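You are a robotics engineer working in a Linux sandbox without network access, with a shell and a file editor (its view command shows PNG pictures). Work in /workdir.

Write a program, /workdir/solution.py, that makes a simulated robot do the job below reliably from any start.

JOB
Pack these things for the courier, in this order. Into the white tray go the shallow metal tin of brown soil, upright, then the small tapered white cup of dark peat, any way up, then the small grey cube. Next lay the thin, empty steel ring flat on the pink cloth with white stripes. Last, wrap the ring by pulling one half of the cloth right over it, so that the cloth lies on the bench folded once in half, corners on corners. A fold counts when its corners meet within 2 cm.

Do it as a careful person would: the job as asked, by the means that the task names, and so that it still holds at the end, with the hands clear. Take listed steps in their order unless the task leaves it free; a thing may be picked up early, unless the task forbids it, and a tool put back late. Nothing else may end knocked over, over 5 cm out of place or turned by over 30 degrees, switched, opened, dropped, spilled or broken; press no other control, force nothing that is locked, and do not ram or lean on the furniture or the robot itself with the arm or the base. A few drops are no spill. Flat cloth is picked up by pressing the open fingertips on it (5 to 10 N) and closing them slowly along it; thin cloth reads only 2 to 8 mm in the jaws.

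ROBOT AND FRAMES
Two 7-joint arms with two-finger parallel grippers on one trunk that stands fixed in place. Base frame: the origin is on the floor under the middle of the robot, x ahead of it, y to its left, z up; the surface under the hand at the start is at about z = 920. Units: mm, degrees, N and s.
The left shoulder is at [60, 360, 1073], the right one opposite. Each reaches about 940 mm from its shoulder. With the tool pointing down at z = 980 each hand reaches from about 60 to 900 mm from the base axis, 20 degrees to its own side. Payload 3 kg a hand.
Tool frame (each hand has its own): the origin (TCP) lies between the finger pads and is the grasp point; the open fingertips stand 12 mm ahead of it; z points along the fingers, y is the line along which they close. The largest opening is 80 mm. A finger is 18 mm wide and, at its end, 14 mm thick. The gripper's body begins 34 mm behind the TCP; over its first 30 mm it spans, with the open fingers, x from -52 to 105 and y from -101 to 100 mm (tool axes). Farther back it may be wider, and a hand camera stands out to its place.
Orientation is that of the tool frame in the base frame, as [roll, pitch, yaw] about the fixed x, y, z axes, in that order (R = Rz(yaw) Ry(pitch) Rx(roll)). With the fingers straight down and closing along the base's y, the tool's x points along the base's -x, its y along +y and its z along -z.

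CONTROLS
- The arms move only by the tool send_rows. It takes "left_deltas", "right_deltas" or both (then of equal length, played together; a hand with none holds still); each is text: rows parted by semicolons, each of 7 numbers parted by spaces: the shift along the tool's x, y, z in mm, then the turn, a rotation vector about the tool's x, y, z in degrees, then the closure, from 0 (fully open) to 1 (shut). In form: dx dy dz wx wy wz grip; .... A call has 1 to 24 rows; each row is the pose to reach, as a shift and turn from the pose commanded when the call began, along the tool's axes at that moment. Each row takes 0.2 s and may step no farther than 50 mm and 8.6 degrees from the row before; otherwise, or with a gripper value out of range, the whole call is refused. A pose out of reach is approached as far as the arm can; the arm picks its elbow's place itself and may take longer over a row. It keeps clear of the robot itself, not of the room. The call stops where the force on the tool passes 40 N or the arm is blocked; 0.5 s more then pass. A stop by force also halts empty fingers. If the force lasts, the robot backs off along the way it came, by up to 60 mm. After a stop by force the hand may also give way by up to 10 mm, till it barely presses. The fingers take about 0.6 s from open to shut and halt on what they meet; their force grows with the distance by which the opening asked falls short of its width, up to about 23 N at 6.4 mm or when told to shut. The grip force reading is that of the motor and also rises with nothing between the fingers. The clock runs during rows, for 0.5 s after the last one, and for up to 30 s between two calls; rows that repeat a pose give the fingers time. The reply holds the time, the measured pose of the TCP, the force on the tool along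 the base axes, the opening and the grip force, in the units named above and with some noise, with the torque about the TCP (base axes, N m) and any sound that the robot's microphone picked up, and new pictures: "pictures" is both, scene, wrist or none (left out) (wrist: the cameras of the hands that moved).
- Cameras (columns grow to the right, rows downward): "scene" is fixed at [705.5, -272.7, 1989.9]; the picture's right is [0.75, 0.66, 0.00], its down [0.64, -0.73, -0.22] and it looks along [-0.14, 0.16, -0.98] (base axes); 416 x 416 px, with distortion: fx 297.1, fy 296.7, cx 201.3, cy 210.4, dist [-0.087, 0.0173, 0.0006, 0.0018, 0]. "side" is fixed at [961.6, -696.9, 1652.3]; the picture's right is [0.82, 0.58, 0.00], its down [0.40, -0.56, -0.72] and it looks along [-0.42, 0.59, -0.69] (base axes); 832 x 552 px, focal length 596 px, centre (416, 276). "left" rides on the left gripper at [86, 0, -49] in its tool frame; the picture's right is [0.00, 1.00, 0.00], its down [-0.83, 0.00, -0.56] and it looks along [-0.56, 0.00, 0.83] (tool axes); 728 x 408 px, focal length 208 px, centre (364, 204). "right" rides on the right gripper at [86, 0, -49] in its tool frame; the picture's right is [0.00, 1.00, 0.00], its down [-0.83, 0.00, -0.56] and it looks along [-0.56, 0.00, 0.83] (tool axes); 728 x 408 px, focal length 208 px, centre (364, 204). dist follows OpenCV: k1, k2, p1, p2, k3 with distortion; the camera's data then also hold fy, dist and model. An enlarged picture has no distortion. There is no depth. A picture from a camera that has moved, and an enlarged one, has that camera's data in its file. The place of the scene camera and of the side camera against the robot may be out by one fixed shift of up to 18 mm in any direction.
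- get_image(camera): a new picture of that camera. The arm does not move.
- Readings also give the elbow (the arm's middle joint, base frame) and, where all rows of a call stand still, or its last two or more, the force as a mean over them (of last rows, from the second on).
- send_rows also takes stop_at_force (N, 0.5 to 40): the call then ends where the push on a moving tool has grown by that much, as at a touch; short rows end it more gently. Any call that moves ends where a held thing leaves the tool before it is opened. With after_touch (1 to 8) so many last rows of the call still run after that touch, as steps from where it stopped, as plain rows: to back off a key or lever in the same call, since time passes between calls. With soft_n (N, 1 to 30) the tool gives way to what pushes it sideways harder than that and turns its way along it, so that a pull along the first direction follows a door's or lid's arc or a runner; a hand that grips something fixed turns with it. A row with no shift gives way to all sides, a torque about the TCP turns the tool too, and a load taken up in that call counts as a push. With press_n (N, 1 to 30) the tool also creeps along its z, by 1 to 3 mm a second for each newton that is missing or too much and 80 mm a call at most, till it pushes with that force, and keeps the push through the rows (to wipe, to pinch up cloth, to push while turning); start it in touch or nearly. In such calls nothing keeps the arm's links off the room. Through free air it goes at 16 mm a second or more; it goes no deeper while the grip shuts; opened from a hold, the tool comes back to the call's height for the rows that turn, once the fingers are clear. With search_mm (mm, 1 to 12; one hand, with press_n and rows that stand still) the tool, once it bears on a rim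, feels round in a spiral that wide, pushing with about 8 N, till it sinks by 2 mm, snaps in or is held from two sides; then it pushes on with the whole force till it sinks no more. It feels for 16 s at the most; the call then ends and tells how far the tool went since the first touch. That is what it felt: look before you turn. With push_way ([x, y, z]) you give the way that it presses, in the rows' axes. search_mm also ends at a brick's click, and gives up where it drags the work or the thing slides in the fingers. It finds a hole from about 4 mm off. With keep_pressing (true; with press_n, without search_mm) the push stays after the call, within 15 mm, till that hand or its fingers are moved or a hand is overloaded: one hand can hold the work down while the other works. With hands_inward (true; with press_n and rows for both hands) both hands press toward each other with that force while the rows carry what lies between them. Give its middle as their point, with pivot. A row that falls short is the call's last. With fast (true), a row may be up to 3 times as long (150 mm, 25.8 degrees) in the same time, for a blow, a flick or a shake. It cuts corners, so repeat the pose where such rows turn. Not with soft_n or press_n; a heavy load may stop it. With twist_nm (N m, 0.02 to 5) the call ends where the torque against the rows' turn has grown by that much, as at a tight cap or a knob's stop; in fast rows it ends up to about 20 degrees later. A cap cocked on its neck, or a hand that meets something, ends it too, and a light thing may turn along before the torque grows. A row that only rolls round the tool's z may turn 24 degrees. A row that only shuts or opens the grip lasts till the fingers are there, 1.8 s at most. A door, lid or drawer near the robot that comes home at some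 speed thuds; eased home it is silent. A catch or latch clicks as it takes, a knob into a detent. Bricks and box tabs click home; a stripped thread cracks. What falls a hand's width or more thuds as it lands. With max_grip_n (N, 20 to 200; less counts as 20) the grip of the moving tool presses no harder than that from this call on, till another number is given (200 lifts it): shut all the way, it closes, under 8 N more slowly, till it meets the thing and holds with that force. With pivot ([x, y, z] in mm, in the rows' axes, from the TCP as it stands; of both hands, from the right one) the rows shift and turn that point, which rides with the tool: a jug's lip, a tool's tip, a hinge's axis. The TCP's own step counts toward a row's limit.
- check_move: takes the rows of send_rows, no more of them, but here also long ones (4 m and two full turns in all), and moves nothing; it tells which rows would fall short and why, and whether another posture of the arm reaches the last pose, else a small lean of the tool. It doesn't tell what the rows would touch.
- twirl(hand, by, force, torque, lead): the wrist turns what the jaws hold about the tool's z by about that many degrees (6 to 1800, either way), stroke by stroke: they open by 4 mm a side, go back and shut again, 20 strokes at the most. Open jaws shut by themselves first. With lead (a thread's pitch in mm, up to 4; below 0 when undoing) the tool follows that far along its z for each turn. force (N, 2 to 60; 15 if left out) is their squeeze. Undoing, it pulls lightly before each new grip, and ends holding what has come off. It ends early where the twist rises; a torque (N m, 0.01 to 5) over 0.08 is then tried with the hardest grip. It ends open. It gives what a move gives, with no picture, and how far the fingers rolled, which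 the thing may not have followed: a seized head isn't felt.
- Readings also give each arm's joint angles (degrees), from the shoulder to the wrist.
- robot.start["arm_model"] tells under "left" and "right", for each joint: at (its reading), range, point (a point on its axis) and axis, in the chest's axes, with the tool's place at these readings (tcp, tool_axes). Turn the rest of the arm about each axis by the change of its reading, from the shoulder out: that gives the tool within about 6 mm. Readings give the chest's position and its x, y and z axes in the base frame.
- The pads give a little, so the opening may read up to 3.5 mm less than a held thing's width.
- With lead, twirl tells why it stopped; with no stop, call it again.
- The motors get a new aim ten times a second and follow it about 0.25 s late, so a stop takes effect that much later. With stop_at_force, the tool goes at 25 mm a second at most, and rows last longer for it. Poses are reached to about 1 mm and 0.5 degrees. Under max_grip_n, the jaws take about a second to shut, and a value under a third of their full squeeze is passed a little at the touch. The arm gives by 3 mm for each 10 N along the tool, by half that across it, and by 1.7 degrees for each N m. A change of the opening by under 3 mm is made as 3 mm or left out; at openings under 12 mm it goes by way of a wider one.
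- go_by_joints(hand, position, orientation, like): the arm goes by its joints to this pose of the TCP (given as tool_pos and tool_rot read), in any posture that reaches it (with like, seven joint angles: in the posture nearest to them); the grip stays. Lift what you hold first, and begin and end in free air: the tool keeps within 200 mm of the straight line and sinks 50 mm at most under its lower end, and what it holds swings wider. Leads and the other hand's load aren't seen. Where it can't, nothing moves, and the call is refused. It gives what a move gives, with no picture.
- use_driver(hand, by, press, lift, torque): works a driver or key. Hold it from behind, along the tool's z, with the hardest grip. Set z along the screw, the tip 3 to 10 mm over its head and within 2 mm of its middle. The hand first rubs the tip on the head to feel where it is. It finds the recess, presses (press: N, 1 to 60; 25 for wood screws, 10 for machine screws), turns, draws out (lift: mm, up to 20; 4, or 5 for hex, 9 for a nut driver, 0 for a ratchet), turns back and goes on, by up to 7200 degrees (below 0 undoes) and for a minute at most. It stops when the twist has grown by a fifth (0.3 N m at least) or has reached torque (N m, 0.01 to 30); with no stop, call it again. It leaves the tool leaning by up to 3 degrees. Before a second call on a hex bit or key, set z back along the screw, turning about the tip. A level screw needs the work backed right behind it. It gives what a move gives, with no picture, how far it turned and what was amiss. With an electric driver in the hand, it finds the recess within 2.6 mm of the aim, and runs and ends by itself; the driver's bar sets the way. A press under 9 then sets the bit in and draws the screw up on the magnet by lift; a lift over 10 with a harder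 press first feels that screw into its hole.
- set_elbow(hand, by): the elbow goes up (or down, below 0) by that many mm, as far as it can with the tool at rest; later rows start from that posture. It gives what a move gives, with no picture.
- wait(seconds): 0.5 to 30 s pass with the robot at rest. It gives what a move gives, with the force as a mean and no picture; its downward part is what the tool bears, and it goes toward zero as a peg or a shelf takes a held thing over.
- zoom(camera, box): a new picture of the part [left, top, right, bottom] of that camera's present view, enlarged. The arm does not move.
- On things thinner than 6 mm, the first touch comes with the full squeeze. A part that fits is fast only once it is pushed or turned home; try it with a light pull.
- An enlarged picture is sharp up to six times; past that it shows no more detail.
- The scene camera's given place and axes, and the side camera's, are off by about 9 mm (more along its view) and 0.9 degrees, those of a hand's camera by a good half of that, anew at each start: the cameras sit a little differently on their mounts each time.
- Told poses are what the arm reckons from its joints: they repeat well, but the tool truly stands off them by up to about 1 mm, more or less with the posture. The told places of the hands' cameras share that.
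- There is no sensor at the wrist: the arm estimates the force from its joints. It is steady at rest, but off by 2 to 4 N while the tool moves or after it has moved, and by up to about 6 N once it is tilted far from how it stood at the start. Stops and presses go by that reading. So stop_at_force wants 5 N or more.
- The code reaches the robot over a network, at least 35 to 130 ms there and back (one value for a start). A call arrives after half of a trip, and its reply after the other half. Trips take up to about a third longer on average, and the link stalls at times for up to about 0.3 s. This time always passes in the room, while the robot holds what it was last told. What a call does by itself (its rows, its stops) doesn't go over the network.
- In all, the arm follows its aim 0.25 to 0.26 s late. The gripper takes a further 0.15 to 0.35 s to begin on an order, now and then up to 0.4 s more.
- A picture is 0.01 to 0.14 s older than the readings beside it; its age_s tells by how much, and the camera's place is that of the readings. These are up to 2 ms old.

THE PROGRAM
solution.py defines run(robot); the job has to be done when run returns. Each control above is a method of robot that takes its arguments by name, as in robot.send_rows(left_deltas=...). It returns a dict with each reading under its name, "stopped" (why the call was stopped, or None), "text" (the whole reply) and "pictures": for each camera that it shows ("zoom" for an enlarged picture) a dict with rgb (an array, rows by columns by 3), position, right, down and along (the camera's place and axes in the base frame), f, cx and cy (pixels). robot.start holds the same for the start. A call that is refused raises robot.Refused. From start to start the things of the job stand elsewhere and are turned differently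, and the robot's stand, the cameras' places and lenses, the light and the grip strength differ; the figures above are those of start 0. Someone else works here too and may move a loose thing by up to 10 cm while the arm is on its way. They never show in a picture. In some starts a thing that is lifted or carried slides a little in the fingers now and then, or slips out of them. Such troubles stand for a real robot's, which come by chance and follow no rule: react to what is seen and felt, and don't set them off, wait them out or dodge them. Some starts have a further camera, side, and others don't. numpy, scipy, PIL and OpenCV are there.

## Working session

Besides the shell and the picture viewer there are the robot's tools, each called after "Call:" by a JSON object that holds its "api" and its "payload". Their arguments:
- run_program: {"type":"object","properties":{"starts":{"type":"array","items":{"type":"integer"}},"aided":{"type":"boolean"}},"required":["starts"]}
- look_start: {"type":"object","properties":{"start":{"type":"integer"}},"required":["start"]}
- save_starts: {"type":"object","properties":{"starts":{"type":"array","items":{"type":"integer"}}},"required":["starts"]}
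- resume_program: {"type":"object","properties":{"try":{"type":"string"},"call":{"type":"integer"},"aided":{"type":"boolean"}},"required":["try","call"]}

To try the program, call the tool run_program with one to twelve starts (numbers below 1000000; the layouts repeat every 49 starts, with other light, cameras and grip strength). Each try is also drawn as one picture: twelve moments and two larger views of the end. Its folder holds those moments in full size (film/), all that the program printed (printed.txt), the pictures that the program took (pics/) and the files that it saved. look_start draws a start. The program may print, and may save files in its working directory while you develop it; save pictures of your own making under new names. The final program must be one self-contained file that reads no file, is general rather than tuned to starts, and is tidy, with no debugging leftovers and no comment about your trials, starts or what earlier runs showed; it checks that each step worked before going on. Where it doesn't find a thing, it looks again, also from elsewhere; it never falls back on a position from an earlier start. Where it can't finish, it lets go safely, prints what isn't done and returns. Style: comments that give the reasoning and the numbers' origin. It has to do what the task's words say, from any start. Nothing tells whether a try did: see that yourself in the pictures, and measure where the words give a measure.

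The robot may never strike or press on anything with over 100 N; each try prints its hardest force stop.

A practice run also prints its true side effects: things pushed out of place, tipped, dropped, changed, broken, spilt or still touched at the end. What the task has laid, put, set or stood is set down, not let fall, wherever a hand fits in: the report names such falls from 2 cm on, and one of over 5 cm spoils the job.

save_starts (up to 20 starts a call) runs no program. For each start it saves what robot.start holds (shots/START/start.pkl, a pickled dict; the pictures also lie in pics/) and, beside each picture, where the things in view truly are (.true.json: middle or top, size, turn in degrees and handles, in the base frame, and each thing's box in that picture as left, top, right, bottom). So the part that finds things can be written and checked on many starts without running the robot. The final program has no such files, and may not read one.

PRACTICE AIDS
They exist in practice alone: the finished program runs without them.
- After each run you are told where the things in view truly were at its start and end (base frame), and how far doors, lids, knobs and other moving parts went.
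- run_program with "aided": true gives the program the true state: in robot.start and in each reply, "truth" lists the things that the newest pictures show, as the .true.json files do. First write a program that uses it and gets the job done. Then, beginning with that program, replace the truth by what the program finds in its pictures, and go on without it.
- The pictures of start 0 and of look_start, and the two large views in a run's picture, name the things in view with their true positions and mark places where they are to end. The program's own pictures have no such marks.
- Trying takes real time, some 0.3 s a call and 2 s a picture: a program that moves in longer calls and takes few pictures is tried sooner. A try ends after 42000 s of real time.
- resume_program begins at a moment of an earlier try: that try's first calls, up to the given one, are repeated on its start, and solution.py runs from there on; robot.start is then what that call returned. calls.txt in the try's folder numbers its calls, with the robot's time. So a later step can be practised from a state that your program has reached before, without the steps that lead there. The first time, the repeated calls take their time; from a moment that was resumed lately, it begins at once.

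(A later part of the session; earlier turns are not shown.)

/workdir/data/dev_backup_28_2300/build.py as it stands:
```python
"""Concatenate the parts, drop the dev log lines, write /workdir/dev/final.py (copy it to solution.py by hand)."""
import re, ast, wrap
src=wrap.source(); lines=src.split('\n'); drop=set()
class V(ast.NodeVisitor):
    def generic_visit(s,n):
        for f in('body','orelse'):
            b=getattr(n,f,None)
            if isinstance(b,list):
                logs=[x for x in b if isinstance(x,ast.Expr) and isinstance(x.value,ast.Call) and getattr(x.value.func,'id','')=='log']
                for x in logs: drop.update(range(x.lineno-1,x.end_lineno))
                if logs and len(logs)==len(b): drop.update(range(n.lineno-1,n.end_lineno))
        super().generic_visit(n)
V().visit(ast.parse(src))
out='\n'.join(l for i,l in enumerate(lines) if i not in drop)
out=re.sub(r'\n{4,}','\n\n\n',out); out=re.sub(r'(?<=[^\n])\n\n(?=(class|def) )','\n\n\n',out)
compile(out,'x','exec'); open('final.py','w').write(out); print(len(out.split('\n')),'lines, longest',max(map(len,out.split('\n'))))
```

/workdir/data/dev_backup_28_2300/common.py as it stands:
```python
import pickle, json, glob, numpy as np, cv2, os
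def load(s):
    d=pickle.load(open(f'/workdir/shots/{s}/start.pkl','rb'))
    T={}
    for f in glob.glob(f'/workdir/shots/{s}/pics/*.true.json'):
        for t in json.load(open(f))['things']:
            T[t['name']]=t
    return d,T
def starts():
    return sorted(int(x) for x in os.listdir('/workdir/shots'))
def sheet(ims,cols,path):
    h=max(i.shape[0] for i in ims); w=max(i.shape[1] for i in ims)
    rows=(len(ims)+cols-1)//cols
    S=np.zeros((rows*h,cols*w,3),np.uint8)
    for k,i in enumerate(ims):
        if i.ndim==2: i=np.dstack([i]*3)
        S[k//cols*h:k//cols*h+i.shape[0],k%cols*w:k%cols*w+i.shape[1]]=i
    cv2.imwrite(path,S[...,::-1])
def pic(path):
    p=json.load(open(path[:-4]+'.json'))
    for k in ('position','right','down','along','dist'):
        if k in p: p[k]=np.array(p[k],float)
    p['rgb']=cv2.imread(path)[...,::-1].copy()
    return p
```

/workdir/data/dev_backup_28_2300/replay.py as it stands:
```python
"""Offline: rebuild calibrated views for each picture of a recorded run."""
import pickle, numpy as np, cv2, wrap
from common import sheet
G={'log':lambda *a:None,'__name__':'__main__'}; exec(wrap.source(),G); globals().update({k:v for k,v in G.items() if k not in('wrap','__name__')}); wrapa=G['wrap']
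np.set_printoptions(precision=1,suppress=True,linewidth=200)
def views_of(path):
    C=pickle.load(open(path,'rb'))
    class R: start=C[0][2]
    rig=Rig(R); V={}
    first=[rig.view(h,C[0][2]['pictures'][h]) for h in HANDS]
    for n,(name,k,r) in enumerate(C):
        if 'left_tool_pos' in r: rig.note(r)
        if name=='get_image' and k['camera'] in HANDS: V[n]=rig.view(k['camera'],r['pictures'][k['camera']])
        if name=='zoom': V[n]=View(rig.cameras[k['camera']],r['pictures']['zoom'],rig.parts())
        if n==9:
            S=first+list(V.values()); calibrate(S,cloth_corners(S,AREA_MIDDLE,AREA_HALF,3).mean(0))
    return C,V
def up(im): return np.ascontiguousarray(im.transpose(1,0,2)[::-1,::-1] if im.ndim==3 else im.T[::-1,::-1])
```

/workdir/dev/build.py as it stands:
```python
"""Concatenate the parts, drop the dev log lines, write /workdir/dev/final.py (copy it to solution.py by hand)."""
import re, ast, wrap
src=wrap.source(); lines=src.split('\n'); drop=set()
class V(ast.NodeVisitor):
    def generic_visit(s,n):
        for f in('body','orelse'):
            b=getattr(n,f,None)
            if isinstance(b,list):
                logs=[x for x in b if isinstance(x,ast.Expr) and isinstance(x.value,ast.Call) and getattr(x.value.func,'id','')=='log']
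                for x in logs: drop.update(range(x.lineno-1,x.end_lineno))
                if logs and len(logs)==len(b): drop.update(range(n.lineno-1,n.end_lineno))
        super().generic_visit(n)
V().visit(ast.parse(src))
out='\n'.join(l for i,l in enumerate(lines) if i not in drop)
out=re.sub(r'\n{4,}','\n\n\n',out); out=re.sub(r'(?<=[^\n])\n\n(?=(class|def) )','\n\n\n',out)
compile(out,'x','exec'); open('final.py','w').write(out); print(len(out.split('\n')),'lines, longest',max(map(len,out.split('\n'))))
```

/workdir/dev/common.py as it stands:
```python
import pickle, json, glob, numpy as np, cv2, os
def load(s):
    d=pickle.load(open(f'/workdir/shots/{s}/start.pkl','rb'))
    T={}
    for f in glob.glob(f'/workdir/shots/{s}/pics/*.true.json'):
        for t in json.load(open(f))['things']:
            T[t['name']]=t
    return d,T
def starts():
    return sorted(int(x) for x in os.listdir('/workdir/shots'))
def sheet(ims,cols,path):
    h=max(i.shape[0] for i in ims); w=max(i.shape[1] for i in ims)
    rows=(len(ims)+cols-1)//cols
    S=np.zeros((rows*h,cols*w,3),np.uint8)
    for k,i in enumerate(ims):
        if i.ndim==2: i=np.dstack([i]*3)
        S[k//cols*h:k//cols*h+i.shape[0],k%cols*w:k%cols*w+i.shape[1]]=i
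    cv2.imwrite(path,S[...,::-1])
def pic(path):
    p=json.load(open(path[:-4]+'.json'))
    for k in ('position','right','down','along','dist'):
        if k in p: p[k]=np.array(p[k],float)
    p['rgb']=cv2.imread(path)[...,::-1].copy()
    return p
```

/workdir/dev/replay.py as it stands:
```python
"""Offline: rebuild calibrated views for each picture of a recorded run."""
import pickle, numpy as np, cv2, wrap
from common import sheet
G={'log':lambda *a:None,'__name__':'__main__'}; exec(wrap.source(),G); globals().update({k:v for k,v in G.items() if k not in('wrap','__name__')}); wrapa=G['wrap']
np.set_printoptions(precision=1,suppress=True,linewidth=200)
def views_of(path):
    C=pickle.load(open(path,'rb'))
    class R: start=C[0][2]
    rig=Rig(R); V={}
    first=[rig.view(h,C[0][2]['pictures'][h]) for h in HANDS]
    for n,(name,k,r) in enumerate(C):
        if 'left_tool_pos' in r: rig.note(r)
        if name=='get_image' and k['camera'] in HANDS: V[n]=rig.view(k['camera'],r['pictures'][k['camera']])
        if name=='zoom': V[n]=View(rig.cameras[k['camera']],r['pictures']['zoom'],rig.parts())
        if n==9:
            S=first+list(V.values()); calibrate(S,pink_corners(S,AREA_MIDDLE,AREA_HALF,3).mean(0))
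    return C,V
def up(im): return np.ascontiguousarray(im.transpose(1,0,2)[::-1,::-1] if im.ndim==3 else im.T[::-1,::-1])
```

```bash
cd /workdir/dev; cat > t_end2.py <<'E'
from replay import *
import sys
ims=[]
for r in sys.argv[1:]:
    C,V=views_of(f'/workdir/data/runs/{r}.pkl')
    K=[np.array(t['own_corners']) for c in C for t in c[2].get('truth',[]) if 'own_corners' in t][-1]
    ns=[n for n in V if C[n][0]=='get_image']
    for n in ns[-5:-1]:
        if C[n][1]['camera']=='right':
            v=V[n]; im=v.rgb.copy(); ims.append(cv2.resize(im,(640,359)))
sheet(ims,2,'/workdir/view/a.png')
E
python t_end2.py 033_501 033_490 033_494
```

```text
(no output)
```

View /workdir/view/a.png

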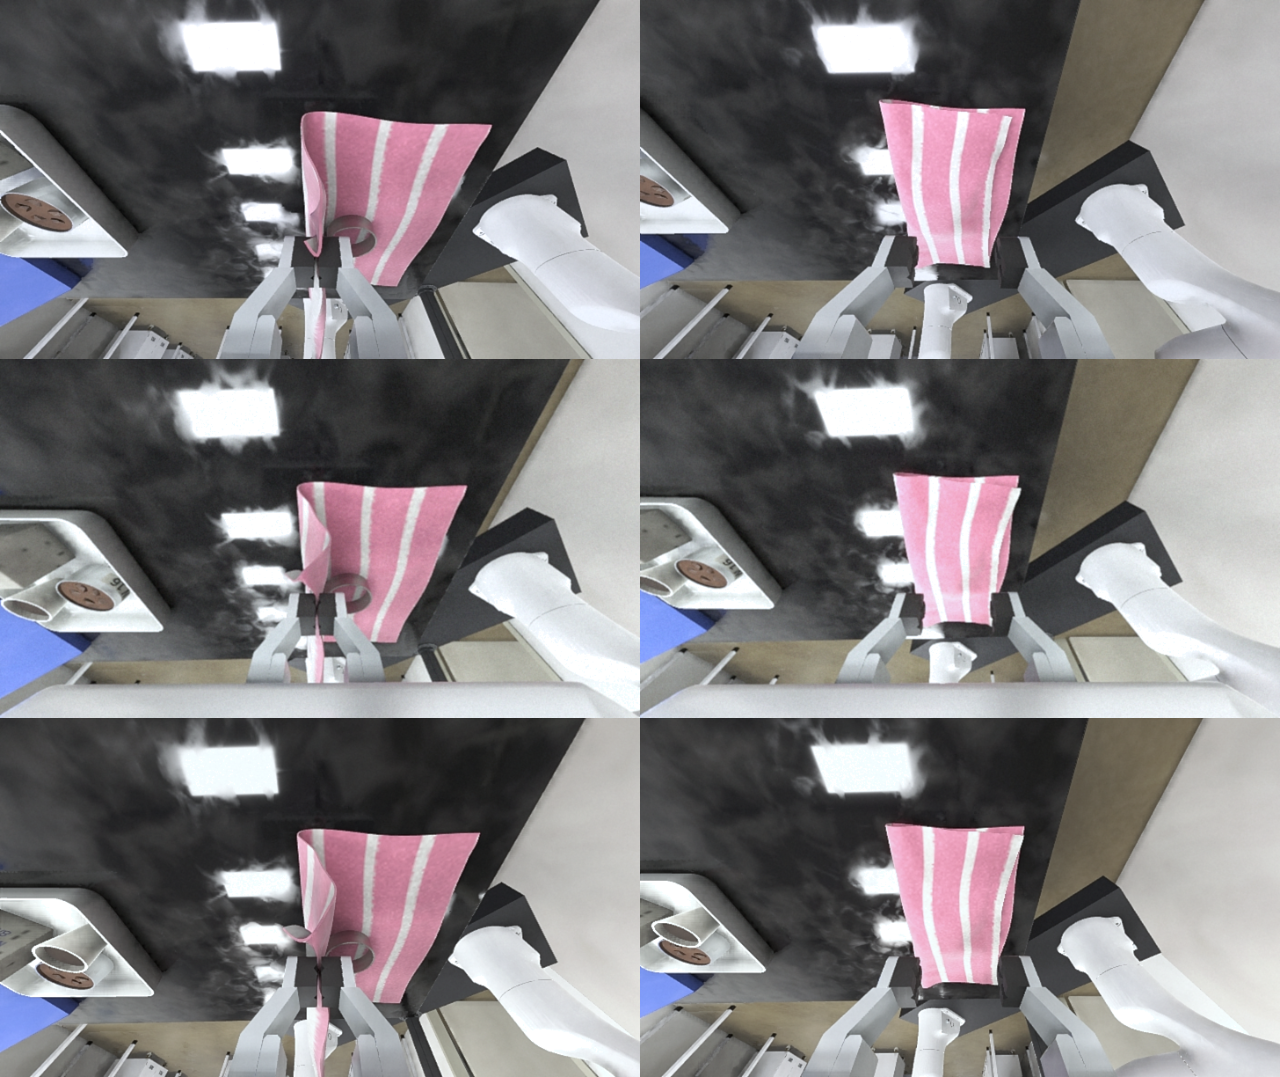

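```bash
cd /workdir; ls; ls dev; cat solution.py
```

```text
data
dev
pics
runs
shots
solution.py
start0
view
__pycache__
a_base.py
b_see.py
build.py
c_arm.py
col.py
common.py
d_plan.py
e_job.py
ed.py
faults.json
final.py
fold1.py
fold_results_014.txt
fold_results_015.txt
fold_results_016.txt
fold_results_017.txt
fold_results_019.txt
frozen.txt
lib.py
p1.py
rail.py
rail2.py
rep.py
replay.py
sh.py
t_cloth.py
t_cloth2.py
t_edge.py
t_edge2.py
t_end.py
t_end2.py
t_fin.py
t_fin2.py
t_fk.py
t_gap.py
t_hid.py
t_lie.py
t_ly3.py
t_ly4.py
t_ly5.py
t_ly6.py
t_ly7.py
t_mask.py
t_mis.py
t_plan.py
t_rail.py
t_re.py
t_see.py
t_shift.py
t_snap.py
t_stat.py
t_tray.py
t_tray2.py
t_wheel.py
t_wheel2.py
t_wheel3.py
variants.json
wrap.py
x_drop.py
x_fault.py
x_fold.py
x_rel.py
import sys; sys.path.insert(0,'/workdir/dev'); import wrap
def run(robot): wrap.go(robot)
```

```bash
cd /workdir/dev; python build.py; wc -l final.py; sed -n 1,420p final.py
```

```text
1799 lines, longest 120
1798 final.py
"""Pack the tin, the cup and the cube into the tray, then wrap the ring in the cloth.

How it goes about it:
  1. Both hands look at the cloth from several sides. The pictures have to agree, which
     gives the true mounting of each camera; after that, places are good to about 1 mm.
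  2. A thing is found by the outline of its top, in pictures redrawn as plans at that height.
  3. Grips, places and ways are chosen by the room that they leave round a model of the hand.
  4. Each step is looked at or felt before and after, and is done again if it went wrong.

Units are mm, degrees and N, in the base frame. A pose is [x, y, z, yaw, tilt, opening]: yaw 0
has the hand's camera on the robot's side, and a tilt above 0 raises the camera's side.
"""
import itertools
from contextlib import suppress
from dataclasses import dataclass, replace

import cv2
import numpy as np
from scipy.optimize import least_squares
from scipy.spatial import ConvexHull, cKDTree
from scipy.spatial.transform import Rotation

BENCH = 920.0  # height of the bench, from the job sheet
CLOTH_TOP, TRAY_FLOOR = BENCH + 2, BENCH + 4  # over it by the cloth's and the tray's thickness
HANDS = ("left", "right")
SIDE = {"left": 1, "right": -1}
SHOULDER = {hand: np.array([60.0, 360 * SIDE[hand], 1073]) for hand in HANDS}
# A square that holds all that the hands can reach in front of the robot.
AREA_MIDDLE, AREA_HALF = np.array([600.0, 0.0]), 620


class Trouble(Exception):
    """A step went wrong; the caller looks again and tries anew."""


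class Lost(Trouble):
    """The tray has gone from where it was."""


# ---------------------------------------------------------------- geometry


def heading(angle):
    """The level unit vector, or vectors, at this angle from the base's x."""
    angle = np.radians(angle)
    return np.stack([np.cos(angle), np.sin(angle)], -1)


def bearing(vector):
    return np.degrees(np.arctan2(vector[..., 1], vector[..., 0]))


def wrap(angle, period=360):
    return (angle + period / 2) % period - period / 2


def norm(vectors):
    return np.sqrt((vectors * vectors).sum(-1))


def unit(vector):
    return vector / norm(vector)


def spin(angle):
    """Columns: the level axes of a frame that is turned by this angle."""
    return np.stack([heading(angle), heading(angle + 90)], -1)


def grid(*values):
    """All combinations of these values, one to a row."""
    return np.array(list(itertools.product(*values)), float)


def axes(poses):
    """The tool's axes, as columns, at one pose or many."""
    yaw, tilt = np.radians(poses[..., 3]), np.radians(poses[..., 4])
    cy, sy, ct, st = np.cos(yaw), np.sin(yaw), np.cos(tilt), np.sin(tilt)
    return np.stack([np.stack([-cy * ct, -sy * ct, st], -1),
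                     np.stack([-sy, cy, 0 * cy], -1),
                     np.stack([-cy * st, -sy * st, -ct], -1)], -1)


def carried(points, poses):
    """Where points of the tool frame are at one pose or many."""
    return points @ np.swapaxes(axes(poses), -1, -2) + poses[..., None, :3]


def at_height(pose, z):
    return np.r_[pose[:2], z, pose[3:]]


def opened(pose, opening):
    return np.r_[pose[:5], opening]


def block(x, y, z, pitch=12):
    """Points on the faces of a box with these ranges."""
    ranges = np.sort([x, y, z], 1)
    points = grid(*(np.linspace(a, b, int(np.ceil((b - a) / pitch)) + 1) for a, b in ranges))
    return points[((points == ranges[:, 0]) | (points == ranges[:, 1])).any(1)]


def drum(radius, heights):
    """Points on a cylinder round the z axis."""
    rim = radius * heading(np.arange(0, 360, 22.5))
    return np.vstack([np.c_[rim, np.full(len(rim), z)] for z in heights])


# The hand's parts in its tool frame. The job sheet gives only the box round them all, too
# coarse beside the rail; these sizes are read from pictures of one hand taken by the other.
BODY = [block((-22, 22), (-102, 102), (-34, -112), 22),  # housing
        block((-53, -30), (-18, 18), (-44, -83), 20),  # box on its back
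        drum(21, (-17, 17))[:, [0, 2, 1]] + (94, 0, -67),  # camera, with 3 mm for its mounting
        block((-30, 30), (20, 90), (-115, -155), 40),  # button head
        drum(45, (-110, -140, -170, -210))]  # wrist


def fingers(opening):
    """The two fingers: 15 mm thick at the pad, flaring to 27 mm at the root."""
    section = np.array([(0, 12), (15, 12), (0, 3), (15, 3), (0, -6), (16, -6), (21, -14),
                        (27, -22), (15, -22), (27, -34), (15, -34)], float)
    return [np.array([(x, side * (opening / 2 + y), z) for x in (-9.5, 0, 9.5) for y, z in section])
            for side in (-1, 1)]


def hand_points(opening):
    return np.vstack(fingers(opening) + BODY)


# ---------------------------------------------------------------- the things

@dataclass(frozen=True, eq=False)
class Kind:
    """A thing's shape: an upright prism on a rectangle with round corners (or a circle).

    Shapes of one name are equal: they are the same thing, standing or lying.
    """
    name: str
    half: tuple  # half of its length and width; the jaws close across the width
    corner: float  # radius of the corners
    height: float
    rim: float  # how far inside the outline the middle of its bright rim runs
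    period: float  # the turn after which it looks the same; 0 if round
    grip: float = 0  # height of the grip above its foot
    lying: bool = False  # a round thing on its side, with its open end toward its x
    taper: float = 0  # by how much its radius then grows for each mm along x

    def __eq__(self, other):
        return isinstance(other, Kind) and self.name == other.name

    def __hash__(self):
        return hash(self.name)


# Sizes as measured on the things. The grips keep the fingertips (12 mm below the grip) off
# the bench and lie above the middle, so that the thing hangs steadily.
TIN = Kind("tin", (30, 30), 30, 28, 0.5, 0, 19)
CUP = Kind("cup", (23, 23), 23, 40, 1.8, 0, 31)
CUBE = Kind("cube", (25, 25), 0, 50, 0, 90, 35)
RING = Kind("ring", (32, 32), 32, 20, 1.0, 0, 16)
TRAY = Kind("tray", (95, 85), 14, 30, 0.5, 180)
# How the tin and the cup may come to rest after a fall.
LYING_TIN = Kind("tin", (14, 30), 0, 60, 0, 180, 35, lying=True)
LYING_CUP = Kind("cup", (20, 19.3), 0, 44, 0, 360, 18, lying=True, taper=0.185)
UPTURNED_CUP = replace(CUP, rim=7.4, grip=25)
SHAPES = {TIN: [TIN, LYING_TIN], CUP: [CUP, LYING_CUP, UPTURNED_CUP]}
PEG = Kind("something", (10, 10), 10, 40, 0, 0)  # stands for what is felt but not seen
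TRAY_WALL = 8  # the tray's wall leans, and takes this much of its floor


@dataclass
class Thing:
    kind: Kind
    xy: np.ndarray
    yaw: float = 0.0
    foot: float = BENCH
    score: float = 0.0  # how well it matched the pictures, 0 to 1

    def beside(self, points):
        """Level distance of points from the outline; below 0 inside."""
        kind = self.kind
        q = abs((points[..., :2] - self.xy) @ spin(self.yaw)) - np.subtract(kind.half, kind.corner)
        return norm(np.maximum(q, 0)) + np.minimum(q.max(-1), 0) - kind.corner

    def gap(self, points):
        """Distance of points from the thing; of the tray, from its wall."""
        side = self.beside(points)
        if self.kind is TRAY:
            side = abs(side + TRAY_WALL / 2) - TRAY_WALL / 2
        return corner_gap(side, points[..., 2] - self.foot - self.kind.height)

    def outline(self, inset=0.0, pitch=1.0):
        """Points along the outline, from the thing's middle, and the angles of their normals."""
        core, radius = np.subtract(self.kind.half, self.kind.corner), self.kind.corner - inset
        corners = core * [(1, 1), (-1, 1), (-1, -1), (1, -1)]
        points, normals = [], []
        for i in range(4):
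            bend = 90 * i + np.linspace(0, 90, int(radius * np.pi / 2 / pitch), endpoint=False)
            a, b = corners[[i, (i + 1) % 4]] + radius * heading(90 * i + 90)
            side = np.linspace(a, b, int(norm(b - a) / pitch), endpoint=False)
            points += [corners[i] + radius * heading(bend), side]
            normals += [bend, np.full(len(side), 90 * i + 90)]
        return np.vstack(points) @ spin(self.yaw).T, np.concatenate(normals) + self.yaw

    def points(self):
        """Points on its side, from foot to top."""
        rim = self.xy + self.outline(pitch=10)[0]
        return np.vstack([np.c_[rim, np.full(len(rim), self.foot + z)]
                          for z in np.linspace(0, self.kind.height, 3)])


def corner_gap(side, above):
    """Distance from a prism, given the distances beside it and above its top."""
    return np.where((side > 0) & (above > 0), np.hypot(side, above), np.maximum(side, above))


@dataclass
class Rail:
    """The blue socket rail: a long prism with sloping sides, cut off square at its near end."""
    xy: np.ndarray  # middle of the near end
    yaw: float  # the way it runs from there
    # Its section, by triangulation: half widths at the foot and the top, its height, and the
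    # height of the upright lip at its foot.
    FOOT, TOP, HEIGHT, LIP = 131.0, 23.0, 130.0, 10.0

    def gap(self, points):
        q = (points[..., :2] - self.xy) @ spin(self.yaw)
        side, z = abs(q[..., 1]) - self.FOOT, points[..., 2] - BENCH
        run, rise = self.FOOT - self.TOP, self.HEIGHT - self.LIP
        slope = (side * rise + (z - self.LIP) * run) / np.hypot(rise, run)
        return corner_gap(-q[..., 0], np.maximum(np.maximum(slope, side), z - self.HEIGHT))


class Clutter:
    """Things that are none of the job's: a patch of the bench, all taken as of one height."""

    def __init__(self, sheet, patch, height):
        self.sheet, self.height = sheet, height
        cells = cv2.distanceTransform((~patch).astype(np.uint8), cv2.DIST_L2, 5)
        self.distance = sheet.cell * np.minimum(cells, sheet.count)  # it is endless if the patch is empty

    def gap(self, points):
        return corner_gap(self.distance[self.sheet.cells(points)], points[..., 2] - BENCH - self.height)


class Column:
    """An arm's own base and shoulder, which stand within 100 mm of its first axis."""

    def __init__(self, hand):
        self.xy = SHOULDER[hand][:2]

    def gap(self, points):
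        return norm(points[..., :2] - self.xy) - 100


# ---------------------------------------------------------------- pictures


class Camera:
    """What is learnt about one camera: its colour cast, and how it truly sits on its mount."""

    def __init__(self, rgb, shift, turn):
        # Most of the room is black, grey or white, so near-neutral pixels show the cast.
        pixels = rgb.reshape(-1, 3)[::7].astype(float)
        high, low = pixels.max(1), pixels.min(1)
        neutral = pixels[(high > 20) & (high < 250) & (high - low < 0.25 * high)]
        self.cast = np.median(neutral / neutral.mean(1, keepdims=True), 0)
        self.mount = np.zeros(6)  # shift and turn against the told pose, in the camera's axes
        self.doubt = np.repeat([shift, turn], 3)  # how large these are likely to be


class View:
    """One picture, with the pixels marked that the robot's own parts don't hide."""

    def __init__(self, camera, picture, parts):
        self.camera = camera
        rgb = picture["rgb"]
        # A clipped pixel has lost its cast already.
        balanced = np.where(rgb.min(2, keepdims=True) > 250, 255, rgb / camera.cast)
        self.rgb = balanced.clip(0, 255).astype(np.uint8)
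        # The told centre counts from the picture's corner, OpenCV from the first pixel's middle.
        self.lens = np.array([[picture["f"], 0, picture["cx"] - 0.5],
                              [0, picture["f"], picture["cy"] - 0.5], [0, 0, 1]])
        self.told = (np.array(picture["position"], float),
                     np.array([picture["right"], picture["down"], picture["along"]], float).T)
        self.parts = parts
        self.mask()

    def frame(self, mount=None):
        """The camera's true place and axes."""
        mount = self.camera.mount if mount is None else mount
        place, told = self.told
        return place + told @ mount[:3], told @ Rotation.from_rotvec(mount[3:], degrees=True).as_matrix()

    def mask(self):
        place, frame = self.frame()
        hidden = np.zeros(self.rgb.shape[:2], np.uint8)
        for part in self.parts:
            q = (part - place) @ frame @ self.lens.T
            q = q[q[:, 2] > 10]
            if len(q) > 2 and norm(part.mean(0) - place) > 40:  # not the camera's own case
                cv2.fillConvexPoly(hidden, cv2.convexHull((q[:, :2] / q[:, 2:]).astype(np.int32)), 1)
        hidden[[0, -1]] = hidden[:, [0, -1]] = 1
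        self.open = 1 - cv2.dilate(hidden, np.ones((7, 7), np.uint8))

    def sharpness(self, points):
        """Pixels to the millimetre, roughly, on a level face at these points."""
        way = self.frame()[0] - points
        return self.lens[0, 0] * np.sqrt(np.maximum(way[..., 2], 0) / norm(way) ** 3)

    def weight(self, points):
        """How much the view counts there; beyond 1.5 pixels to the mm there is no more to gain."""
        return np.minimum(self.sharpness(points), 1.5) ** 2

    def plan(self, sheet):
        """The picture redrawn on the sheet, and which of the sheet's cells it shows."""
        place, frame = self.frame()
        warp = self.lens @ frame.T @ np.c_[sheet.cell * np.eye(3)[:, :2], sheet.origin - place]
        size, back = (sheet.count, sheet.count), cv2.WARP_INVERSE_MAP
        rgb = self.rgb
        crowding = self.sharpness(np.r_[sheet.middle, sheet.z]) * sheet.cell
        if crowding > 1.5:  # several pixels to a cell: thin rims would break up
            rgb = cv2.GaussianBlur(rgb, (0, 0), 0.4 * crowding)
        image = cv2.warpPerspective(rgb, warp, size, flags=back | cv2.INTER_CUBIC,
                                    borderMode=cv2.BORDER_REPLICATE)
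        shown = cv2.warpPerspective(self.open, warp, size, flags=back | cv2.INTER_NEAREST) > 0
        cells = np.arange(sheet.count)
        return image, shown & (warp[2, 0] * cells + warp[2, 1] * cells[:, None] + warp[2, 2] > 0)


class Sheet:
    """A level square of cells at height z; columns run along x, rows along y."""

    def __init__(self, middle, half, z, cell):
        self.middle, self.z, self.cell = np.array(middle[:2], float), z, cell
        self.count = 2 * int(half / cell) + 1
        self.origin = np.r_[self.middle - self.count // 2 * cell, z]

    def place(self, cells):
        """Places of cells that are given as (column, row)."""
        return self.origin[:2] + np.asarray(cells) * self.cell

    def cells(self, places):
        """The rows and the columns of the cells that are nearest to these places."""
        cells = ((places[..., :2] - self.origin[:2]) / self.cell).round().astype(int).clip(0, self.count - 1)
        return cells[..., 1], cells[..., 0]

    def points(self):
        """All the cells' places, with their height."""
        places = self.place(np.indices((self.count, self.count)).T)
        return np.dstack([places, np.full(places.shape[:2], self.z)])

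    def places(self, mask):
        return self.place(np.argwhere(mask)[:, ::-1])

    def disc(self, width):
        cells = 2 * int(width / self.cell / 2) + 1
        return cv2.getStructuringElement(cv2.MORPH_ELLIPSE, (cells, cells))

    def grown(self, mask, by):
        return cv2.dilate(mask.astype(np.uint8), self.disc(2 * by)) > 0

    def shrunk(self, mask, by):
        return ~self.grown(~mask, by)


def largest(mask):
    count, labels, stats, _ = cv2.connectedComponentsWithStats(mask.astype(np.uint8))
    return labels == 1 + stats[1:, cv2.CC_STAT_AREA].argmax() if count > 1 else mask


class Colours:
    """Colour classes of a balanced picture. They go by ratios, as the exposure varies widely.

    red and blue are the excesses over green, as shares of the red channel. The cloth's pink
    has 0.2 to 0.4 and about 0.1, the soil 0.14 to 0.24 and about -0.1, the peat under 0.12.
    """

    def __init__(self, image):
        r, g, b = image.astype(np.float32).transpose(2, 0, 1)
        red, blue = (r - g) / (r + 5), (b - g) / (r + 5)
        self.grey = (r + g + b) / 3
        self.pink = (red > 0.1) & (blue > 0.03) & (blue < 1.3 * red) & (r > 80)
        self.brown = (red > 0.115) & (red < 0.33) & (blue < -0.03) & (r > 35)
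        self.blue = (b > 1.2 * r) & (b > 1.1 * g) & (b > 50)
        self.neutral = (abs(red) < 0.1) & (abs(blue + 0.01) < 0.1)
        self.warm = (r > 1.5 * b) & (red > 0.18) & (r > 90)  # wood and red rubber

    def inside(self, kind):
        """Where the picture has the colour of what lies within this kind's top outline."""
        if kind is TIN:
            return self.brown
        if kind is CUP:
            return (self.grey < 135) & ~self.blue & ~self.warm
        if kind is LYING_TIN:  # its side mirrors the room
            return ~self.pink & ~self.blue & (self.grey > 60)
        if kind is RING:  # empty: it shows the bench or the cloth
            return ~self.brown & ~self.blue
        return self.neutral & (self.grey > (70 if kind is CUBE else 120))


def blur(image, sigma):
    return cv2.GaussianBlur(image, (0, 0), sigma)


def slopes(image):
    return cv2.Sobel(image, -1, 1, 0, scale=1 / 8), cv2.Sobel(image, -1, 0, 1, scale=1 / 8)


# ---------------------------------------------------------------- calibration


def cloth_edges(view, middle):
    """Edges on and round the cloth: their rays, their normals, and which are its outline."""
    sheet = Sheet(middle, 260, CLOTH_TOP, 1.0)
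    image, shown = view.plan(sheet)
    pink = sheet.shrunk(Colours(image).pink & shown, 4)
    green = blur(image[..., 1].astype(np.float32), 1.6)  # tells pink from both white and black
    gx, gy = slopes(green)
```

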